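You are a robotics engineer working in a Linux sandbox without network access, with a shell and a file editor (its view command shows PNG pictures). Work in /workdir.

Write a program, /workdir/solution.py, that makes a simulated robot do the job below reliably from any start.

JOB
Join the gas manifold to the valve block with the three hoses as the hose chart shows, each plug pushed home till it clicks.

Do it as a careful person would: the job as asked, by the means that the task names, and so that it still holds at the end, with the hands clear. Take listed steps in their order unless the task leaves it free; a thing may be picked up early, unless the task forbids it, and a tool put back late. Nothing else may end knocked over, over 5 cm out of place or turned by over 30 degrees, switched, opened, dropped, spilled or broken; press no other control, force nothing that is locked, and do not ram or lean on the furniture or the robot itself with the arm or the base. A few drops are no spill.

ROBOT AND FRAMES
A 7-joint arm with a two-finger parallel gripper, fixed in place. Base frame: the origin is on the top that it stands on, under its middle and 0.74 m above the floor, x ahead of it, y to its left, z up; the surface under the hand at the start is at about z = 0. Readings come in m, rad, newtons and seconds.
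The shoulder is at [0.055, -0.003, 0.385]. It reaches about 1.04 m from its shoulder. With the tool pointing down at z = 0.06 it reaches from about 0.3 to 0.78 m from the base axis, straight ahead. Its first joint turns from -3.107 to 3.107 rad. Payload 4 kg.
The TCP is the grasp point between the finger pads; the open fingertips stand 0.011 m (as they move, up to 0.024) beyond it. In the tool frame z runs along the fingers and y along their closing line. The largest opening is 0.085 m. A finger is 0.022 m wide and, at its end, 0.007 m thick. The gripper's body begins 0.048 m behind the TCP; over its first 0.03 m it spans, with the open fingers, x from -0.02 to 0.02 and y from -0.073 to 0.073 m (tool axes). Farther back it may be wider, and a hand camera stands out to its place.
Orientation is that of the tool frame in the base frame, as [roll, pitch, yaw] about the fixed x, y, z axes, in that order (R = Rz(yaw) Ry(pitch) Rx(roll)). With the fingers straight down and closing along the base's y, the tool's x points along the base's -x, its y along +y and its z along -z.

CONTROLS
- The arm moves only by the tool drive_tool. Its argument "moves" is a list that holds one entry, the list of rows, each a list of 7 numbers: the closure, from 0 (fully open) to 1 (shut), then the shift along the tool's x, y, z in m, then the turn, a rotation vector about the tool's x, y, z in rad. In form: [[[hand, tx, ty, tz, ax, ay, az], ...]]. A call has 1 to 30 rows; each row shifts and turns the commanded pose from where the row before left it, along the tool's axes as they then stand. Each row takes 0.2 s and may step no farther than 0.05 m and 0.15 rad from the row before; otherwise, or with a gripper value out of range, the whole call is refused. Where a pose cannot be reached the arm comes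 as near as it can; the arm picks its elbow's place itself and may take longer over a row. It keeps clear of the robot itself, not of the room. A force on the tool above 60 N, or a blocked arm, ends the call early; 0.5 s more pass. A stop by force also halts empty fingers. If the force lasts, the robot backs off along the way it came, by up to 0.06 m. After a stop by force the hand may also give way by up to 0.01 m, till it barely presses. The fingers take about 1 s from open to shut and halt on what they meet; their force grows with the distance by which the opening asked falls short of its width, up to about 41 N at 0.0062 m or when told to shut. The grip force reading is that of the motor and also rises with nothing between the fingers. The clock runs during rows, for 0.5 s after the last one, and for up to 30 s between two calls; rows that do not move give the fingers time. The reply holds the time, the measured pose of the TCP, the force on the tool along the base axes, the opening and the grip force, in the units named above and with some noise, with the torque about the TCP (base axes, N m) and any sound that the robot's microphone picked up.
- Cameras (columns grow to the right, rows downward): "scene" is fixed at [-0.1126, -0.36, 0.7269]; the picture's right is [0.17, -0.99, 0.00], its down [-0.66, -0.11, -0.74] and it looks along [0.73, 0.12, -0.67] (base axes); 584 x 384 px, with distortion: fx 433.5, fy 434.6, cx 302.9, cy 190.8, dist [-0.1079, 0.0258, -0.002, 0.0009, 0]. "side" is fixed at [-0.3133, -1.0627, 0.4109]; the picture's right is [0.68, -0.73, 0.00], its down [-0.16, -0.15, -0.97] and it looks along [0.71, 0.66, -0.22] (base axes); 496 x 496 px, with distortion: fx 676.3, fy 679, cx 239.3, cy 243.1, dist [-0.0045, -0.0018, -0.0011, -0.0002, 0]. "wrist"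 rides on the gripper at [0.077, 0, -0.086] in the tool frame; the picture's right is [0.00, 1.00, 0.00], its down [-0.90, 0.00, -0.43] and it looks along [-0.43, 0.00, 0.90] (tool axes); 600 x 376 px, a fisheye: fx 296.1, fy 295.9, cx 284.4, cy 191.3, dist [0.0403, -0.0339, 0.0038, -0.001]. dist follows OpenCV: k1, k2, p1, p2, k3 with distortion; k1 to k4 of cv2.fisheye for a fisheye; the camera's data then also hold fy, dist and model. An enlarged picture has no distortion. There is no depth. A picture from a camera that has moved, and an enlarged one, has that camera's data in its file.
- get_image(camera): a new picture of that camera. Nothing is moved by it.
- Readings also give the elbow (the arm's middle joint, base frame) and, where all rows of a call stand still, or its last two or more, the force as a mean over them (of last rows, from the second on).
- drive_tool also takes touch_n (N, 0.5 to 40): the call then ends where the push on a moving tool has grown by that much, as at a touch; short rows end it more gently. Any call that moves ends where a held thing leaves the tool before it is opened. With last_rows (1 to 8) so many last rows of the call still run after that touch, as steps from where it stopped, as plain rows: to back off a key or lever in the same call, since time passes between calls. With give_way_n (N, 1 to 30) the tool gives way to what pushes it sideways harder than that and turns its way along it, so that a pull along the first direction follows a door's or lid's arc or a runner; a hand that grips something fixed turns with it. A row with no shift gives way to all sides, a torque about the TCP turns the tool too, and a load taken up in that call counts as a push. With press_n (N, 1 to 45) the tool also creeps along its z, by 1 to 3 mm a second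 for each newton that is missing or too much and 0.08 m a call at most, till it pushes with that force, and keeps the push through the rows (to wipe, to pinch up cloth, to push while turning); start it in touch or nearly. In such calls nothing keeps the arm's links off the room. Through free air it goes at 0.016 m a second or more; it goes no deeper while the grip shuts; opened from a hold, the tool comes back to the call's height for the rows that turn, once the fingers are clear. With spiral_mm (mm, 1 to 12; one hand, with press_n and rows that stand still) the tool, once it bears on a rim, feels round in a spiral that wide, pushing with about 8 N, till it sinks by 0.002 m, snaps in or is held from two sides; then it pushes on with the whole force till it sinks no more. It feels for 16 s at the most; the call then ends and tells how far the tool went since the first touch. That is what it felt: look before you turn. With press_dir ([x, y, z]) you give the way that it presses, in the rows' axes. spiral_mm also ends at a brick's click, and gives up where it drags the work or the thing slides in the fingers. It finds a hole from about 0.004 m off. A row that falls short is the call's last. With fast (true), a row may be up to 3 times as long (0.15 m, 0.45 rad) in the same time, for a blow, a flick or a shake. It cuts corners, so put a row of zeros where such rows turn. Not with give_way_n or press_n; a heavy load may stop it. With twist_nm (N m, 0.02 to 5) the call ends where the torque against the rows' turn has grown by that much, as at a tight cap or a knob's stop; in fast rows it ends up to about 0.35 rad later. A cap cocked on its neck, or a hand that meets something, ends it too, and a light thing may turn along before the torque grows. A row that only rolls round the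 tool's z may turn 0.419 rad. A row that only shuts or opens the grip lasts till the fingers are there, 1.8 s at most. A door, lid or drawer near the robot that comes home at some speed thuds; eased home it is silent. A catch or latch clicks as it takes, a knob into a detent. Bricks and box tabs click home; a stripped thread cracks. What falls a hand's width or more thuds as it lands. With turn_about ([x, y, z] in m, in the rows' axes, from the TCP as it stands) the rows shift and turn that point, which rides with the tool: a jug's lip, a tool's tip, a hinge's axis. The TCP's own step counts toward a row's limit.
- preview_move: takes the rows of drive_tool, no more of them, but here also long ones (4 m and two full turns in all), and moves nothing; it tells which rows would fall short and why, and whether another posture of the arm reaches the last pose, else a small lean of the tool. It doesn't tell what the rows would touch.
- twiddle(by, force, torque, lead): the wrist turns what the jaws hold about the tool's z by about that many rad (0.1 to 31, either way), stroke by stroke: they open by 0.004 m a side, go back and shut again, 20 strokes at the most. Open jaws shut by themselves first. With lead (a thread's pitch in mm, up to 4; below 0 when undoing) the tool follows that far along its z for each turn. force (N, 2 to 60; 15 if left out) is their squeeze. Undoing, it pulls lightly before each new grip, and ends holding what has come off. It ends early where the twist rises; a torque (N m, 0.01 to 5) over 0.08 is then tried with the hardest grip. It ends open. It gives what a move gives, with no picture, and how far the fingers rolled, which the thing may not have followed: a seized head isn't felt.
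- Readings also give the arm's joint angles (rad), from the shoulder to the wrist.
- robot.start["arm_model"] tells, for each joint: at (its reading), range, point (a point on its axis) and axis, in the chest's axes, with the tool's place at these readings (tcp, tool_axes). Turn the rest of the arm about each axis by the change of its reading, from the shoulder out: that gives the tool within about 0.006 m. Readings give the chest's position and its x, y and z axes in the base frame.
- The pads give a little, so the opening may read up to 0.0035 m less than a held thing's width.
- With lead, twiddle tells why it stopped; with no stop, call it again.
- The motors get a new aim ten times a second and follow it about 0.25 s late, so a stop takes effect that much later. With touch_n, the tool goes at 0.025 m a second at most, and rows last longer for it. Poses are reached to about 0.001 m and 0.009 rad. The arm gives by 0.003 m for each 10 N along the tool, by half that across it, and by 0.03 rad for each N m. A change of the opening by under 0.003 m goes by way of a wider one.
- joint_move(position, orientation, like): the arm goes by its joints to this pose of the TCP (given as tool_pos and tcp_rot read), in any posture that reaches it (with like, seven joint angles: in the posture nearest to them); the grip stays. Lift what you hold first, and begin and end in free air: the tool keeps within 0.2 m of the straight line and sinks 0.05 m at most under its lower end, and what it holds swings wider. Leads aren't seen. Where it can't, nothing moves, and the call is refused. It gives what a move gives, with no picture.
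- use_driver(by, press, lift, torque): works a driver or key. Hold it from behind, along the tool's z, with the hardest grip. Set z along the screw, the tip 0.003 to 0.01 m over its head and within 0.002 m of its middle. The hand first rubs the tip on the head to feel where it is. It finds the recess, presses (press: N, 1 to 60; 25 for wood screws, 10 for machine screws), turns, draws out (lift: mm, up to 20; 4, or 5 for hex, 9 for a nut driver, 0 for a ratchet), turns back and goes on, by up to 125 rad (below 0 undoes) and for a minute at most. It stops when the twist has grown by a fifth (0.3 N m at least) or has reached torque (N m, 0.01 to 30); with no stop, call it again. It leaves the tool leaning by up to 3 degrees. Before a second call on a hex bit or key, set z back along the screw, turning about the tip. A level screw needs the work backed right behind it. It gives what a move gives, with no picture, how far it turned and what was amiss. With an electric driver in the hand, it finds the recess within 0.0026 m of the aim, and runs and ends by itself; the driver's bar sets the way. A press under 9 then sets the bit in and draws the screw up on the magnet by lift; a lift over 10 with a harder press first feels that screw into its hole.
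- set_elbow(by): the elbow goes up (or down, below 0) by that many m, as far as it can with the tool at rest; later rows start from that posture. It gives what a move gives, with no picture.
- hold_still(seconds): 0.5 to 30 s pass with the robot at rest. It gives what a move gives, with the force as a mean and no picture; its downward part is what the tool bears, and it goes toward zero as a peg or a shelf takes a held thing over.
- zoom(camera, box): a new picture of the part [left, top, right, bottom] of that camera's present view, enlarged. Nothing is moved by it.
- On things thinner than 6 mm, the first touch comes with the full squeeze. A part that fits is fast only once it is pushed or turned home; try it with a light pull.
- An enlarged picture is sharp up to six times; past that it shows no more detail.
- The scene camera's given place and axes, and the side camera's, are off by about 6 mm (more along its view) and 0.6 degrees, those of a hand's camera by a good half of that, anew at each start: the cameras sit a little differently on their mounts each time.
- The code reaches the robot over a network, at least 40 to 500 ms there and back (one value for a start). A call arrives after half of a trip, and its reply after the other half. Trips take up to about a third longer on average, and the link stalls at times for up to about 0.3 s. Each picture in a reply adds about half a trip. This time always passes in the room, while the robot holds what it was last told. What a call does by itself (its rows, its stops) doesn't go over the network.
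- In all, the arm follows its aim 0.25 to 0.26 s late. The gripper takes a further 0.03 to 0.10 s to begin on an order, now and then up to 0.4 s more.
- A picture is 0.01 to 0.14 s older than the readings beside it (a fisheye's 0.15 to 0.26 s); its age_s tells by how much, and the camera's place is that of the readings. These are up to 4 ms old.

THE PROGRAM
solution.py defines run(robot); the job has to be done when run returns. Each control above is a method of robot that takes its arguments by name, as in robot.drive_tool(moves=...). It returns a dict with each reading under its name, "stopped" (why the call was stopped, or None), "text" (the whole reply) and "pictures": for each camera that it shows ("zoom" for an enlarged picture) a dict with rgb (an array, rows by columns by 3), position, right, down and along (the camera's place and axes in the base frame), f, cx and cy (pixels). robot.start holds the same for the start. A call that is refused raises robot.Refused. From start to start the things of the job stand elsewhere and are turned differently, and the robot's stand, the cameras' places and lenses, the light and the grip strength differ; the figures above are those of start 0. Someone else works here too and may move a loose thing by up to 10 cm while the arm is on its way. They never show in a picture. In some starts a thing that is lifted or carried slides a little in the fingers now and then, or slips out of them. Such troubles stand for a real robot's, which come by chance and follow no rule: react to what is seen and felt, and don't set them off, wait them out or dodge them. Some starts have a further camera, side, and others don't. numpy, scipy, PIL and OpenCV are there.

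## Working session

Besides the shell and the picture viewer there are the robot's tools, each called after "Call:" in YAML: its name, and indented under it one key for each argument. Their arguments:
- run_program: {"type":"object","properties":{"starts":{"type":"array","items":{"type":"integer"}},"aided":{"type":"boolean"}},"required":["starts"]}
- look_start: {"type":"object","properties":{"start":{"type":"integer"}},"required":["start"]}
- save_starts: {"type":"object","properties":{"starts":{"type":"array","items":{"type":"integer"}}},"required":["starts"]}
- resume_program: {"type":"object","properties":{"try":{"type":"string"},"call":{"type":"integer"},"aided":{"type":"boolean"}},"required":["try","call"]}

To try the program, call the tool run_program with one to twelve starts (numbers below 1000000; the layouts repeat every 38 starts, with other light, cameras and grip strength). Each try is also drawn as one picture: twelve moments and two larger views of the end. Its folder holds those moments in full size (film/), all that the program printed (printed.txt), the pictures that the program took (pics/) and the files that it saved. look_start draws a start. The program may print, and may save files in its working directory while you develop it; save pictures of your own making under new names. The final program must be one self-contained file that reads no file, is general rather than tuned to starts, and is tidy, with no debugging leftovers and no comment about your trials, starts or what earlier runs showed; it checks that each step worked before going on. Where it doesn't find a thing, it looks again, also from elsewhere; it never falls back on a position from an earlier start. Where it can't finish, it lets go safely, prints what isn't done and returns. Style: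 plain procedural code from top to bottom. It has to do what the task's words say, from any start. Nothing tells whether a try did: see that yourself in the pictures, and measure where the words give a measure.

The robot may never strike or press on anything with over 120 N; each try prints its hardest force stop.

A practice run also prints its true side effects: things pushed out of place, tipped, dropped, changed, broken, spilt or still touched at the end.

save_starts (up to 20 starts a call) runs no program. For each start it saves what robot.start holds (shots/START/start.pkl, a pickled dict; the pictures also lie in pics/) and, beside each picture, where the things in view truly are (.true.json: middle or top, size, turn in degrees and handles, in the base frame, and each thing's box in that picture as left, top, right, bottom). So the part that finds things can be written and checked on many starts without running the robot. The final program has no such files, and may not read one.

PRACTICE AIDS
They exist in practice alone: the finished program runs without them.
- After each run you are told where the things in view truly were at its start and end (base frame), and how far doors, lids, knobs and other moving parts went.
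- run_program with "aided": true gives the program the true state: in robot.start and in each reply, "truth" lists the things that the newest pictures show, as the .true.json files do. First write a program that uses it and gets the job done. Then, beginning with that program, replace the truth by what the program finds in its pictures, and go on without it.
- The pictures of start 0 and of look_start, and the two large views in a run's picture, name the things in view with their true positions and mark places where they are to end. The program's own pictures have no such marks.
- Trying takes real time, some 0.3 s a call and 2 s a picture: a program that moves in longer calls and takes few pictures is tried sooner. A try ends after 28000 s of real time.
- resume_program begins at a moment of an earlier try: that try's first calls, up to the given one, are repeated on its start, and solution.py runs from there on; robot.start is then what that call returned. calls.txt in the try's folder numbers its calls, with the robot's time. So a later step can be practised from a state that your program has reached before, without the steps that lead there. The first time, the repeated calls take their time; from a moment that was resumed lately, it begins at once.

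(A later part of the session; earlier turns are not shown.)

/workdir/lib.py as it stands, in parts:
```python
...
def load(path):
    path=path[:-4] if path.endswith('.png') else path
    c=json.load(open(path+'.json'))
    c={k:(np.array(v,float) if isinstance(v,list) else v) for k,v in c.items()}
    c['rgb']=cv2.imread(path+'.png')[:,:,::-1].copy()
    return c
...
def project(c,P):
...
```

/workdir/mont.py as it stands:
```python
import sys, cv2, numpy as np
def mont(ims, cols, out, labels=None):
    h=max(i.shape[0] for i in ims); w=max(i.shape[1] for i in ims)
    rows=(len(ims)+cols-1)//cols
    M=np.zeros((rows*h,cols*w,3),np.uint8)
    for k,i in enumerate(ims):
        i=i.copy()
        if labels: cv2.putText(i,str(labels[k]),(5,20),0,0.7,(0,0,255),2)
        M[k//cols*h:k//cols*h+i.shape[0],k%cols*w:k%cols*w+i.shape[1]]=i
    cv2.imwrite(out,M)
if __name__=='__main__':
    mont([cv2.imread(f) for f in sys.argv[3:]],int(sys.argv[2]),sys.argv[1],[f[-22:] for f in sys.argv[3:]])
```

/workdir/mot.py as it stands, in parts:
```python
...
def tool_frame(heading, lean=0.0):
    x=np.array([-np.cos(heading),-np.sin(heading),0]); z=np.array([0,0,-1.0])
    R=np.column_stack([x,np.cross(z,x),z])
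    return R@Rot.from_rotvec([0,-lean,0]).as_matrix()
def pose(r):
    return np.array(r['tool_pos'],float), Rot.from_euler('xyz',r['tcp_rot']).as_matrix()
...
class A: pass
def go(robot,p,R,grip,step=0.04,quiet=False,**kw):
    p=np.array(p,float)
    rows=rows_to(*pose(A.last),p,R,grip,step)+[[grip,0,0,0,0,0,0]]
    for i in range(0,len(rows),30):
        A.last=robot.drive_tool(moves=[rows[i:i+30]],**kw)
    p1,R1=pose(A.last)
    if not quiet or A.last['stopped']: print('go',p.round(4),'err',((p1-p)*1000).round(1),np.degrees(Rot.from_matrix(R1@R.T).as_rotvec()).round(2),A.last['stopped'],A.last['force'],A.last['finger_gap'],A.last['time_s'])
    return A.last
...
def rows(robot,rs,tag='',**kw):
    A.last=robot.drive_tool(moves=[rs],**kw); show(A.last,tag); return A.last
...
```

View /workdir/v/a.png

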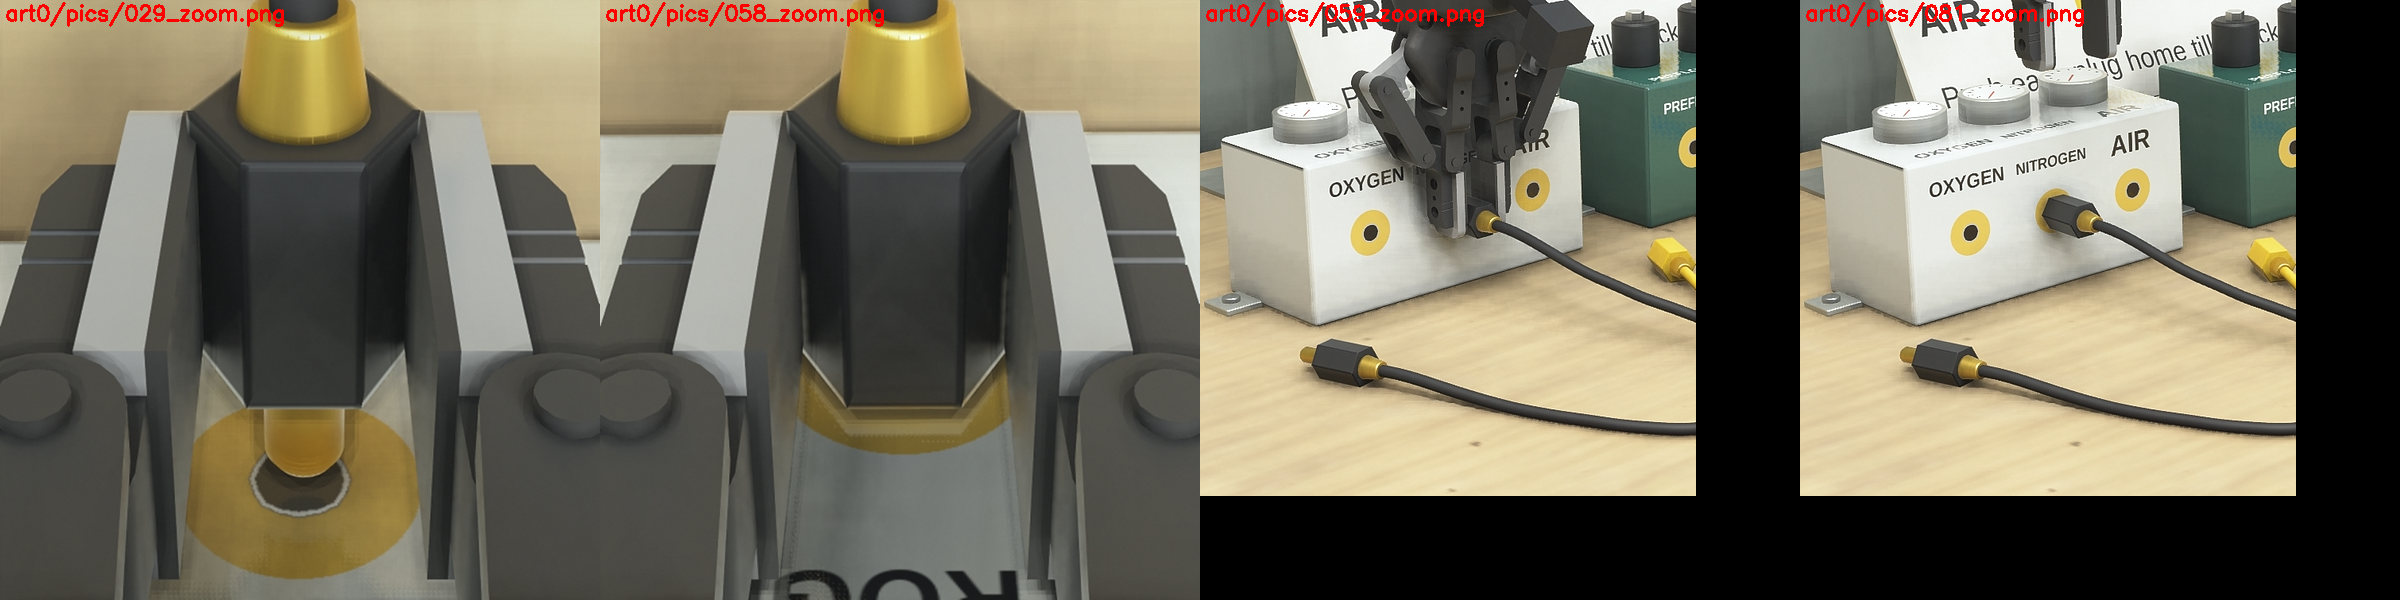

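```bash
cd /workdir; cat mot.py > solution.py; cat >> solution.py <<'E'
LEAN=0.2
def truth(robot,col):
    T={}
    for cam in ('scene','wrist'):
        for t in robot.get_image(camera=cam)['truth']:
            if 'plug' in t['name']: T[tuple(t['centre'])]=t
    print('   ',[(t['name'][:3],t['centre'],t['yaw'],t['tilt']) for t in T.values()])
    return sorted([t for t in T.values() if t['name'].startswith(col) and t['centre'][2]<0.035],key=lambda t:t['centre'][0])
def do(robot,col,idx,sx):
    t=truth(robot,col)[idx]
    h=np.radians(90+t['yaw']); a=np.array([np.cos(h),np.sin(h),0])
    R=tool_frame(h,LEAN); c=np.array(t['centre'])
    p=c-a*0.010+[0,0,0.0175]
    go(robot,p+[0,0,0.10],R,0.55,quiet=True)
    go(robot,p+[0,0,0.02],R,0.55,quiet=True)
    go(robot,p,R,0.55,step=0.01,quiet=True)
    go(robot,p,R,0.55,step=0.01)
    rows(robot,[[1,0,0,0,0,0,0]],'shut')
    p0,R0=pose(A.last); off=R0.T@(c-p0); off[1]=0
    go(robot,p+[0,0,0.06],R,1,step=0.02,quiet=True)
    R=tool_frame(np.pi/2,LEAN)
    q=np.array([sx,-0.0808-0.030,0.045])-R@off
    go(robot,q+[0,-0.03,0.02],R,1,step=0.025,quiet=True)
    go(robot,q,R,1,step=0.01,quiet=True)
    go(robot,q,R,1)
    robot.zoom(camera='wrist',box=[214,170,354,310])
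    d=[float(v) for v in R.T@[0,1,0]]
    r=rows(robot,[[1,0,0,0,0,0,0]]*5,'press',press_n=25,press_dir=d,spiral_mm=4)
    robot.zoom(camera='wrist',box=[214,170,354,310])
    rows(robot,[[1,*(-0.004*v for v in d),0,0,0]]*5,'pull',touch_n=30)
    rows(robot,[[0.6,0,0,0,0,0,0]],'open')
    go(robot,pose(A.last)[0]+[0,-0.02,0.12],R,0.6,quiet=True)
    go(robot,[0.5,-0.2,0.3],tool_frame(np.pi/2,0),0.3,quiet=True)
def run(robot):
    A.last=robot.start
    go(robot,[0.5,-0.2,0.3],tool_frame(np.pi/2,0),0.3,quiet=True)
    X=np.array([0.335,0.39,0.445,0.57,0.625,0.68])+0.0002
    do(robot,'yellow',1,X[5]); do(robot,'yellow',0,X[2])
    do(robot,'black',1,X[3]); do(robot,'black',0,X[1])
    do(robot,'blue',0,X[0]); do(robot,'blue',0,X[4])
    truth(robot,'x')
E
```

```text
(no output)
```

Call:
run_program:
  starts: [0]
  aided: true

```text
start 0: the program ran to its end; ended at 181 s after 111 calls; force stops 0; side effects: none; picture: runs/007_start0/film.png
truly, at the start (base frame, m): blue hose middle [0.746, -0.274, 0.004]; blue plug middle [0.703, -0.136, 0.009], turned -3.0 degrees; blue plug middle [0.803, -0.141, 0.009], turned -3.0 degrees; black hose middle [0.323, -0.304, 0.004]; black plug middle [0.278, -0.167, 0.009], turned -2.0 degrees; black plug middle [0.378, -0.171, 0.009], turned -2.0 degrees; yellow hose middle [0.481, -0.294, 0.004]; yellow plug middle [0.487, -0.15, 0.009], turned -23.0 degrees; yellow plug middle [0.579, -0.188, 0.009], turned -23.0 degrees
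truly, at the end (base frame, m): blue hose middle [0.643, -0.253, 0.006]; blue plug middle [0.62, -0.109, 0.009], turned -9.0 degrees; blue plug middle [0.702, -0.129, 0.009], turned -2.0 degrees; black hose middle [0.465, -0.236, 0.006]; black plug middle [0.406, -0.105, 0.009], turned -4.0 degrees; black plug middle [0.57, -0.106, 0.009], turned -24.0 degrees; yellow hose middle [0.539, -0.236, 0.004]; yellow plug middle [0.438, -0.105, 0.009], turned 16.0 degrees; yellow plug middle [0.663, -0.113, 0.009], turned -30.0 degrees; hose chart middle [0.601, 0.127, 0.161], turned -2.0 degrees
03, -0.136, 0.009], -3.0, 90), ('blu', [0.803, -0.141, 0.009], -3.0, 90), ('bla', [0.392, -0.105, 0.009], 3.0, 90), ('bla', [0.572, -0.105, 0.009], -23.0, 90), ('yel', [0.438, -0.105, 0.009], 17.0, 90), ('yel', [0.673, -0.113, 0.009], -30.0, 90)]
go [ 0.7025 -0.146   0.0265] err [-0.3 -0.1  0.7] [ 0.05 -0.09  0.28] None [0.4, 0.2, -0.7] 0.038 131.2
shut 132.7 [0.7021, -0.1461, 0.0272] [-3.14, 0.199, -1.627] [0.0, -0.4, 0.0] 0.0208 ['mean force: [0.1, 0.08, 0.09]']
go [ 0.3352 -0.121   0.0632] err [ 0.5 -0.4  0.4] [ 0.34  0.2  -0.14] None [-0.1, 0.4, -0.4] 0.0208 141.0
press 145.3 [0.3351, -0.1005, 0.0642] [3.133, 0.15, -1.568] [-0.7, -2.4, -0.1] 0.0208 ['mean force: [-1.76, -8.29, -0.51]', 'the tool went since the first touch: [0.0003, 0.0099, 0.0011]', 'heard: snap', 'stopped in row 5: it sank and bears again, or is held from two sides; the commanded pose is now the measured one']
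pull 147.4 [0.3346, -0.1201, 0.065] [3.135, 0.15, -1.571] [-0.9, -0.1, -0.8] 0.0208 ['heard: pop']
open 148.5 [0.3346, -0.12, 0.0651] [3.135, 0.15, -1.571] [-0.8, -0.3, 0.3] 0.0342 ['mean force: [0.17, -0.13, -0.01]']
    [('blu', [0.363, -0.105, 0.009], 9.0, 90), ('blu', [0.635, -0.198, 0.009], -56.0, 90), ('bla', [0.39, -0.105, 0.009], 0.0, 90), ('bla', [0.57, -0.106, 0.009], -23.0, 90), ('yel', [0.438, -0.105, 0.009], 16.0, 90), ('yel', [0.664, -0.113, 0.009], -31.0, 90)]
go [ 0.3646 -0.1149  0.0265] err [-0.4 -0.1  0.7] [ 0.33  0.14 -0.28] None [0.4, -0.5, -0.1] 0.0382 159.1
shut 160.7 [0.3642, -0.115, 0.0272] [3.14, 0.206, -1.419] [0.2, -0.1, 0.5] 0.0208 ['mean force: [0.09, 0.05, 0.09]']
go [ 0.6252 -0.1208  0.0633] err [ 0.4  0.5 -0.6] [ 0.11 -0.09 -0.32] None [-0.1, -0.8, 0.0] 0.0208 168.2
press 173.5 [0.625, -0.1004, 0.0643] [3.133, 0.15, -1.578] [0.5, -1.5, -0.1] 0.0208 ['mean force: [-1.26, -7.42, 0.23]', 'the tool went since the first touch: [0.0002, 0.0069, 0.0011]', 'heard: snap', 'stopped in row 5: it sank and bears again, or is held from two sides; the commanded pose is now the measured one']
pull 175.6 [0.6245, -0.1198, 0.066] [3.133, 0.148, -1.579] [0.1, 0.6, -0.4] 0.0208 ['heard: pop']
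open 176.7 [0.6245, -0.12, 0.0659] [3.133, 0.148, -1.579] [0.3, 0.4, -0.4] 0.0338 ['mean force: [-0.15, -0.2, 0.09]']
    [('blu', [0.62, -0.109, 0.009], -9.0, 90), ('blu', [0.702, -0.129, 0.009], -2.0, 90), ('bla', [0.406, -0.105, 0.009], -4.0, 90), ('bla', [0.57, -0.106, 0.009], -24.0, 90), ('yel', [0.438, -0.105, 0.009], 16.0, 90), ('yel', [0.663, -0.113, 0.009], -30.0, 90)]
```

```bash
cd /workdir; d=$(ls -d runs/* | tail -1); head -22 $d/printed.txt | cut -c1-600; python3 mont.py v/a.png 3 $(ls $d/pics/*wrist.png | tail -7)  $(ls $d/pics/*scene.png | tail -1) $(ls $d/pics/*zoom.png | head -2 | tail -1)
```

```text
    [('blu', [0.703, -0.136, 0.009], -3.0, 90), ('blu', [0.803, -0.141, 0.009], -3.0, 90), ('bla', [0.278, -0.167, 0.009], -2.0, 90), ('bla', [0.378, -0.171, 0.009], -2.0, 90), ('yel', [0.487, -0.15, 0.009], -23.0, 90), ('yel', [0.579, -0.188, 0.009], -23.0, 90)]
go [ 0.5751 -0.1972  0.0265] err [-0.4  0.5  0.5] [0.25 0.3  0.09] None [0.6, 0.0, 0.4] 0.0385 9.9
shut 11.4 [0.5747, -0.1968, 0.027] [3.135, 0.204, -1.972] [0.0, -0.4, -0.3] 0.0207 ['mean force: [-0.05, -0.19, 0.23]']
go [ 0.6802 -0.1205  0.063 ] err [-0.5  0.8  0.2] [ 0.06 -0.09  0.2 ] None [-0.5, 0.2, 0.0] 0.0207 17.9
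press 23.1 [0.6796, -0.0998, 0.0637] [-3.135, 0.14, -1.576] [0.8, -2.0, 0.4] 0.0202 ['mean force: [0.03, -7.35, -0.88]', 'the tool went since the first touch: [-0.0001, 0.0073, 0.0016]', 'heard: snap', 'stopped in row 5: it sank and bears again, or is held from two sides; the commanded pose is now the measured one']
pull 25.3 [0.6788, -0.1197, 0.065] [-3.133, 0.138, -1.578] [-0.6, -0.3, -0.1] 0.0202 ['heard: pop']
open 26.4 [0.6788, -0.1198, 0.0649] [-3.133, 0.138, -1.578] [-0.1, -0.1, 0.5] 0.0338 ['mean force: [-0.05, 0.24, -0.21]']
    [('blu', [0.703, -0.136, 0.009], -3.0, 90), ('blu', [0.803, -0.141, 0.009], -3.0, 90), ('bla', [0.278, -0.167, 0.009], -2.0, 90), ('bla', [0.378, -0.171, 0.009], -2.0, 90), ('yel', [0.485, -0.142, 0.009], 31.0, 90), ('yel', [0.678, -0.106, 0.009], -1.0, 90)]
go [ 0.4902 -0.1506  0.0265] err [ 0.8  0.4 -0.5] [ 0.15 -0.14  0.23] None [-0.6, 0.0, -0.2] 0.038 37.0
shut 38.5 [0.4909, -0.1506, 0.0261] [3.136, 0.204, -1.026] [-0.5, -0.1, 0.2] 0.0208 ['mean force: [0.03, 0.05, 0.42]']
go [ 0.4452 -0.1211  0.0621] err [ 1.3 -0.5 -0.5] [ 0.06 -0.37  0.37] None [0.1, 1.0, -0.4] 0.0208 44.9
press 50.0 [0.4451, -0.1002, 0.0637] [3.135, 0.148, -1.576] [0.3, -1.7, 0.1] 0.0208 ['mean force: [-1.51, -7.97, 0.08]', 'the tool went since the first touch: [-0.0001, 0.007, 0.0012]', 'heard: snap', 'stopped in row 5: it sank and bears again, or is held from two sides; the commanded pose is now the measured one']
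pull 52.1 [0.4452, -0.1206, 0.0642] [3.135, 0.146, -1.576] [1.1, 0.7, -0.7] 0.0208 ['heard: pop']
open 53.4 [0.4453, -0.1205, 0.0642] [3.135, 0.146, -1.576] [0.7, 0.1, -0.3] 0.034 ['mean force: [-0.14, 0.1, -0.18]']
    [('blu', [0.703, -0.136, 0.009], -3.0, 90), ('blu', [0.803, -0.141, 0.009], -3.0, 90), ('bla', [0.278, -0.167, 0.009], -2.0, 90), ('bla', [0.378, -0.171, 0.009], -2.0, 90), ('yel', [0.438, -0.105, 0.009], 17.0, 90), ('yel', [0.673, -0.113, 0.009], -30.0, 90)]
go [ 0.3777 -0.181   0.0265] err [ 0.1  0.8 -0.2] [ 0.06  0.03 -0.01] None [0.2, 0.1, 0.3] 0.0379 63.6
shut 65.1 [0.3777, -0.1802, 0.0273] [-3.14, 0.192, -1.606] [1.1, 0.7, 0.8] 0.0207 ['mean force: [0.19, 0.15, 0.19]']
go [ 0.5702 -0.1202  0.0632] err [ 0.8  0.6 -0. ] [ 0.06 -0.09 -0.09] None [-0.9, -0.1, -0.4] 0.0207 72.0
press 76.2 [0.57, -0.1002, 0.0646] [3.136, 0.141, -1.571] [-1.0, -2.0, -0.1] 0.0207 ['mean force: [-1.23, -8.06, -0.13]', 'the tool went since the first touch: [0.0001, 0.0099, 0.0015]', 'heard: snap', 'stopped in row 5: it sank and bears again, or is held from two sides; the commanded pose is now the measured one']
pull 78.2 [0.5709, -0.1185, 0.0654] [3.136, 0.141, -1.572] [-0.6, 0.5, -0.6] 0.0207 ['heard: pop']
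open 79.4 [0.5708, -0.1186, 0.0654] [3.136, 0.141, -1.572] [0.1, 0.5, -0.3] 0.0339 ['mean force: [-0.09, -0.14, 0.13]']
    [('blu', [0.703, -0.136, 0.009], -3.0, 90), ('blu', [0.803, -0.141, 0.009], -3.0, 90), ('bla', [0.305, -0.171, 0.009], 47.0, 90), ('bla', [0.573, -0.105, 0.009], -15.0, 90), ('yel', [0.438, -0.105, 0.009], 17.0, 90), ('yel', [0.673, -0.113, 0.009], -30.0, 90)]
```

View /workdir/v/a.png

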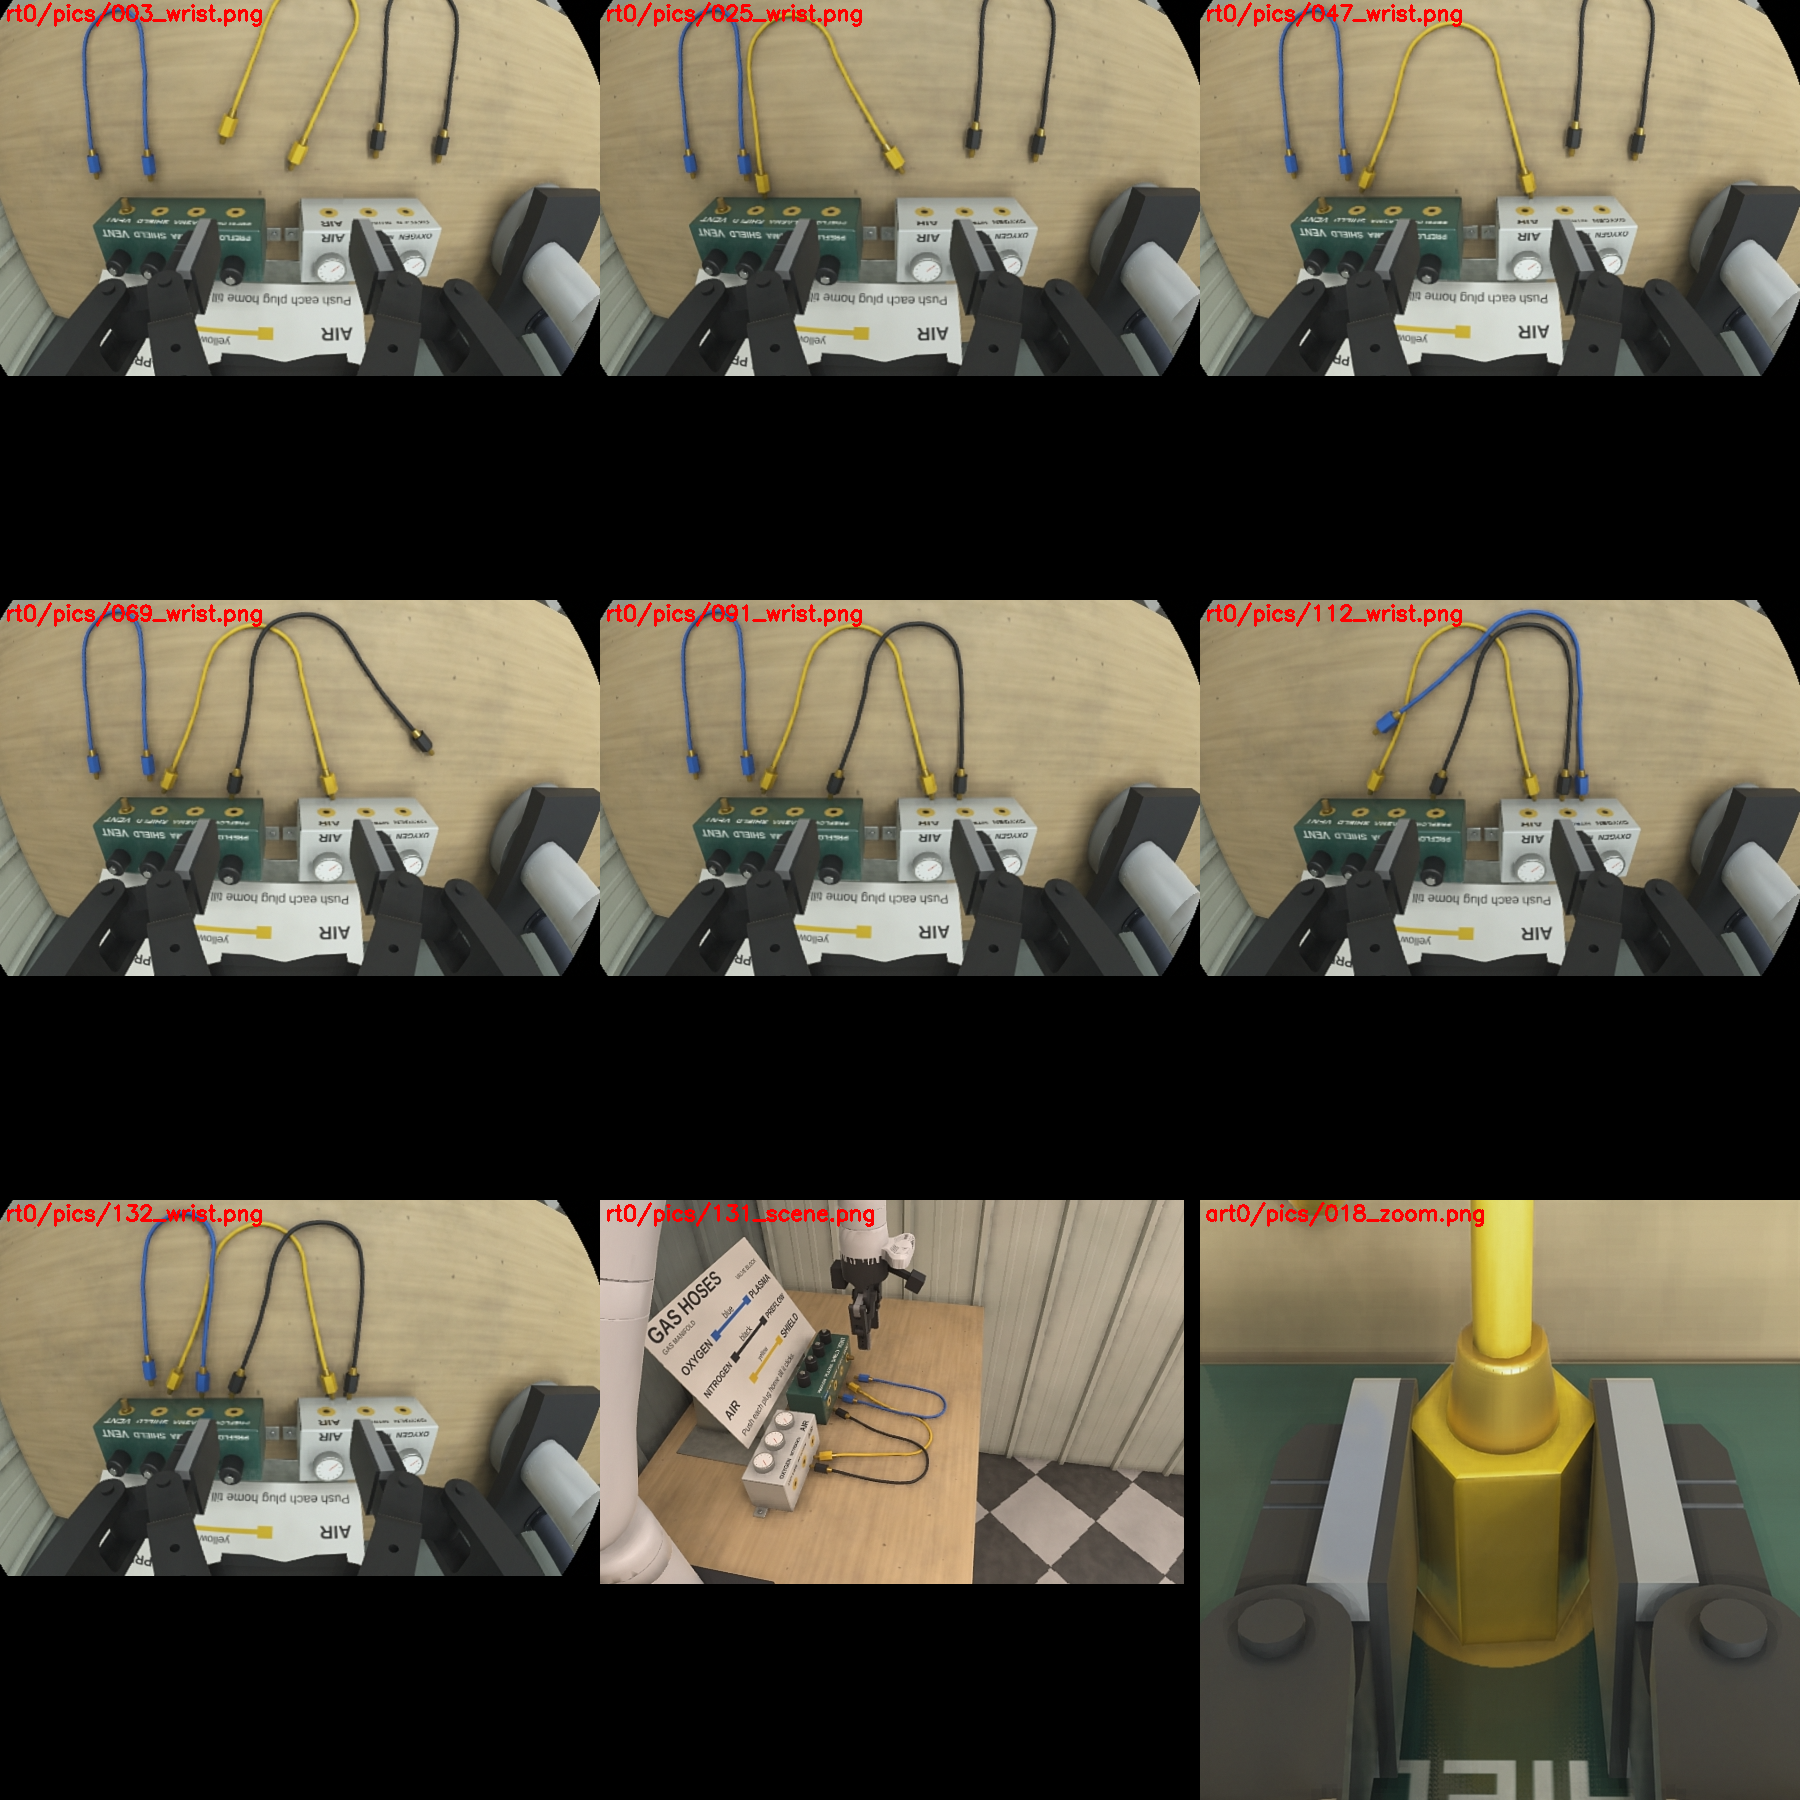

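```bash
cd /workdir; cat > m3.py <<'E'
from lib import *
from mont import mont
np.set_printoptions(precision=2,suppress=True,linewidth=170)
def uv(c): 
    l=np.log(np.array(c,float)+8); return np.array([l[2]-(l[0]+l[1])/2,l[1]-l[0],np.mean(c[:2])])
for cam in ('wrist','scene'):
  res={k:[] for k in ('table','blue','black','yellow')}
  for s in range(38):
    c=load(f'shots/{s}/pics/000_{cam}'); T=json.load(open(f'shots/{s}/pics/000_{cam}.true.json'))['things']
    for t in T:
        if 'plug' in t['name']:
            P=np.array(t['centre']); h=np.radians(t['yaw'])
            p=project(c,[P+[0,0,0.004],P+0.04*np.array([np.cos(h),np.sin(h),-0.2])]).round().astype(int)
            if (p<0).any() or (p[:,0]>=c['rgb'].shape[1]).any() or (p[:,1]>=c['rgb'].shape[0]).any(): continue
            res[t['name'].split()[0]].append(uv(c['rgb'][p[0,1],p[0,0]])); res['table'].append(uv(c['rgb'][p[1,1],p[1,0]]))
  for k,v in res.items(): print(cam,k,len(v),np.percentile(v,[10,25,50,75,90],axis=0).T.tolist().__repr__()[:0],*np.percentile(v,[10,25,50,75,90],axis=0).T)
for f in sorted(glob.glob('runs/007_start0/pics/*_[wz]*.png'))[:12]:
    a=load(f)['rgb']; print(f[-13:],uv(np.median(a[20:90,60:540].reshape(-1,3),axis=0)))
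r=[1,2,3,4,8,9,13,16,17,20,25,29,32,33,35,37]
mont([cv2.resize(cv2.imread(f'shots/{s}/pics/000_wrist.png'),None,fx=0.7,fy=0.7,interpolation=cv2.INTER_AREA) for s in r],4,'v/a.png',r)
E
python3 m3.py
```

```text
wrist table 213  [-0.41 -0.38 -0.34 -0.28 -0.12] [-0.19 -0.16 -0.13 -0.1  -0.05] [ 57.2 124.  139.  155.5 169.9]
wrist blue 76  [-0.05  0.32  0.61  0.69  0.74] [-0.01  0.12  0.34  0.42  0.46] [48.5  59.25 67.75 78.25 87.5 ]
wrist black 63  [-0.24 -0.13 -0.06 -0.03 -0.  ] [-0.12 -0.07 -0.02  0.    0.02] [41.4  46.75 55.   69.75 88.9 ]
wrist yellow 74  [-1.31 -1.26 -1.14 -0.84 -0.13] [-0.24 -0.21 -0.17 -0.13 -0.08] [ 92.7  148.38 172.   187.5  201.5 ]
scene table 228  [-0.44 -0.4  -0.37 -0.31 -0.25] [-0.19 -0.17 -0.14 -0.12 -0.09] [ 92.85 114.   126.25 143.5  158.  ]
scene blue 76  [-0.35 -0.18  0.4   0.62  0.69] [-0.15 -0.09  0.15  0.34  0.39] [ 54.25  61.88  74.   102.5  127.25]
scene black 76  [-0.36 -0.29 -0.11 -0.06 -0.01] [-0.16 -0.12 -0.05 -0.02  0.01] [ 38.5   42.88  49.5   95.62 129.  ]
scene yellow 76  [-1.31 -1.18 -0.94 -0.68 -0.41] [-0.23 -0.21 -0.18 -0.17 -0.15] [ 94.   122.38 152.5  167.62 184.25]
000_wrist.png [ -0.24  -0.03 184.  ]
003_wrist.png [ -0.26  -0.08 178.5 ]
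/015_zoom.png [ -0.28  -0.09 174.  ]
/018_zoom.png [ -0.36  -0.09 168.  ]
025_wrist.png [ -0.26  -0.07 169.5 ]
/037_zoom.png [ -0.38  -0.08 183.  ]
/040_zoom.png [ -0.32  -0.09 181.5 ]
047_wrist.png [ -0.27  -0.08 179.5 ]
/059_zoom.png [ -0.32  -0.09 191.  ]
/062_zoom.png [ -0.3   -0.09 157.5 ]
069_wrist.png [ -0.26  -0.08 178.5 ]
/081_zoom.png [ -0.3   -0.09 161.5 ]
```

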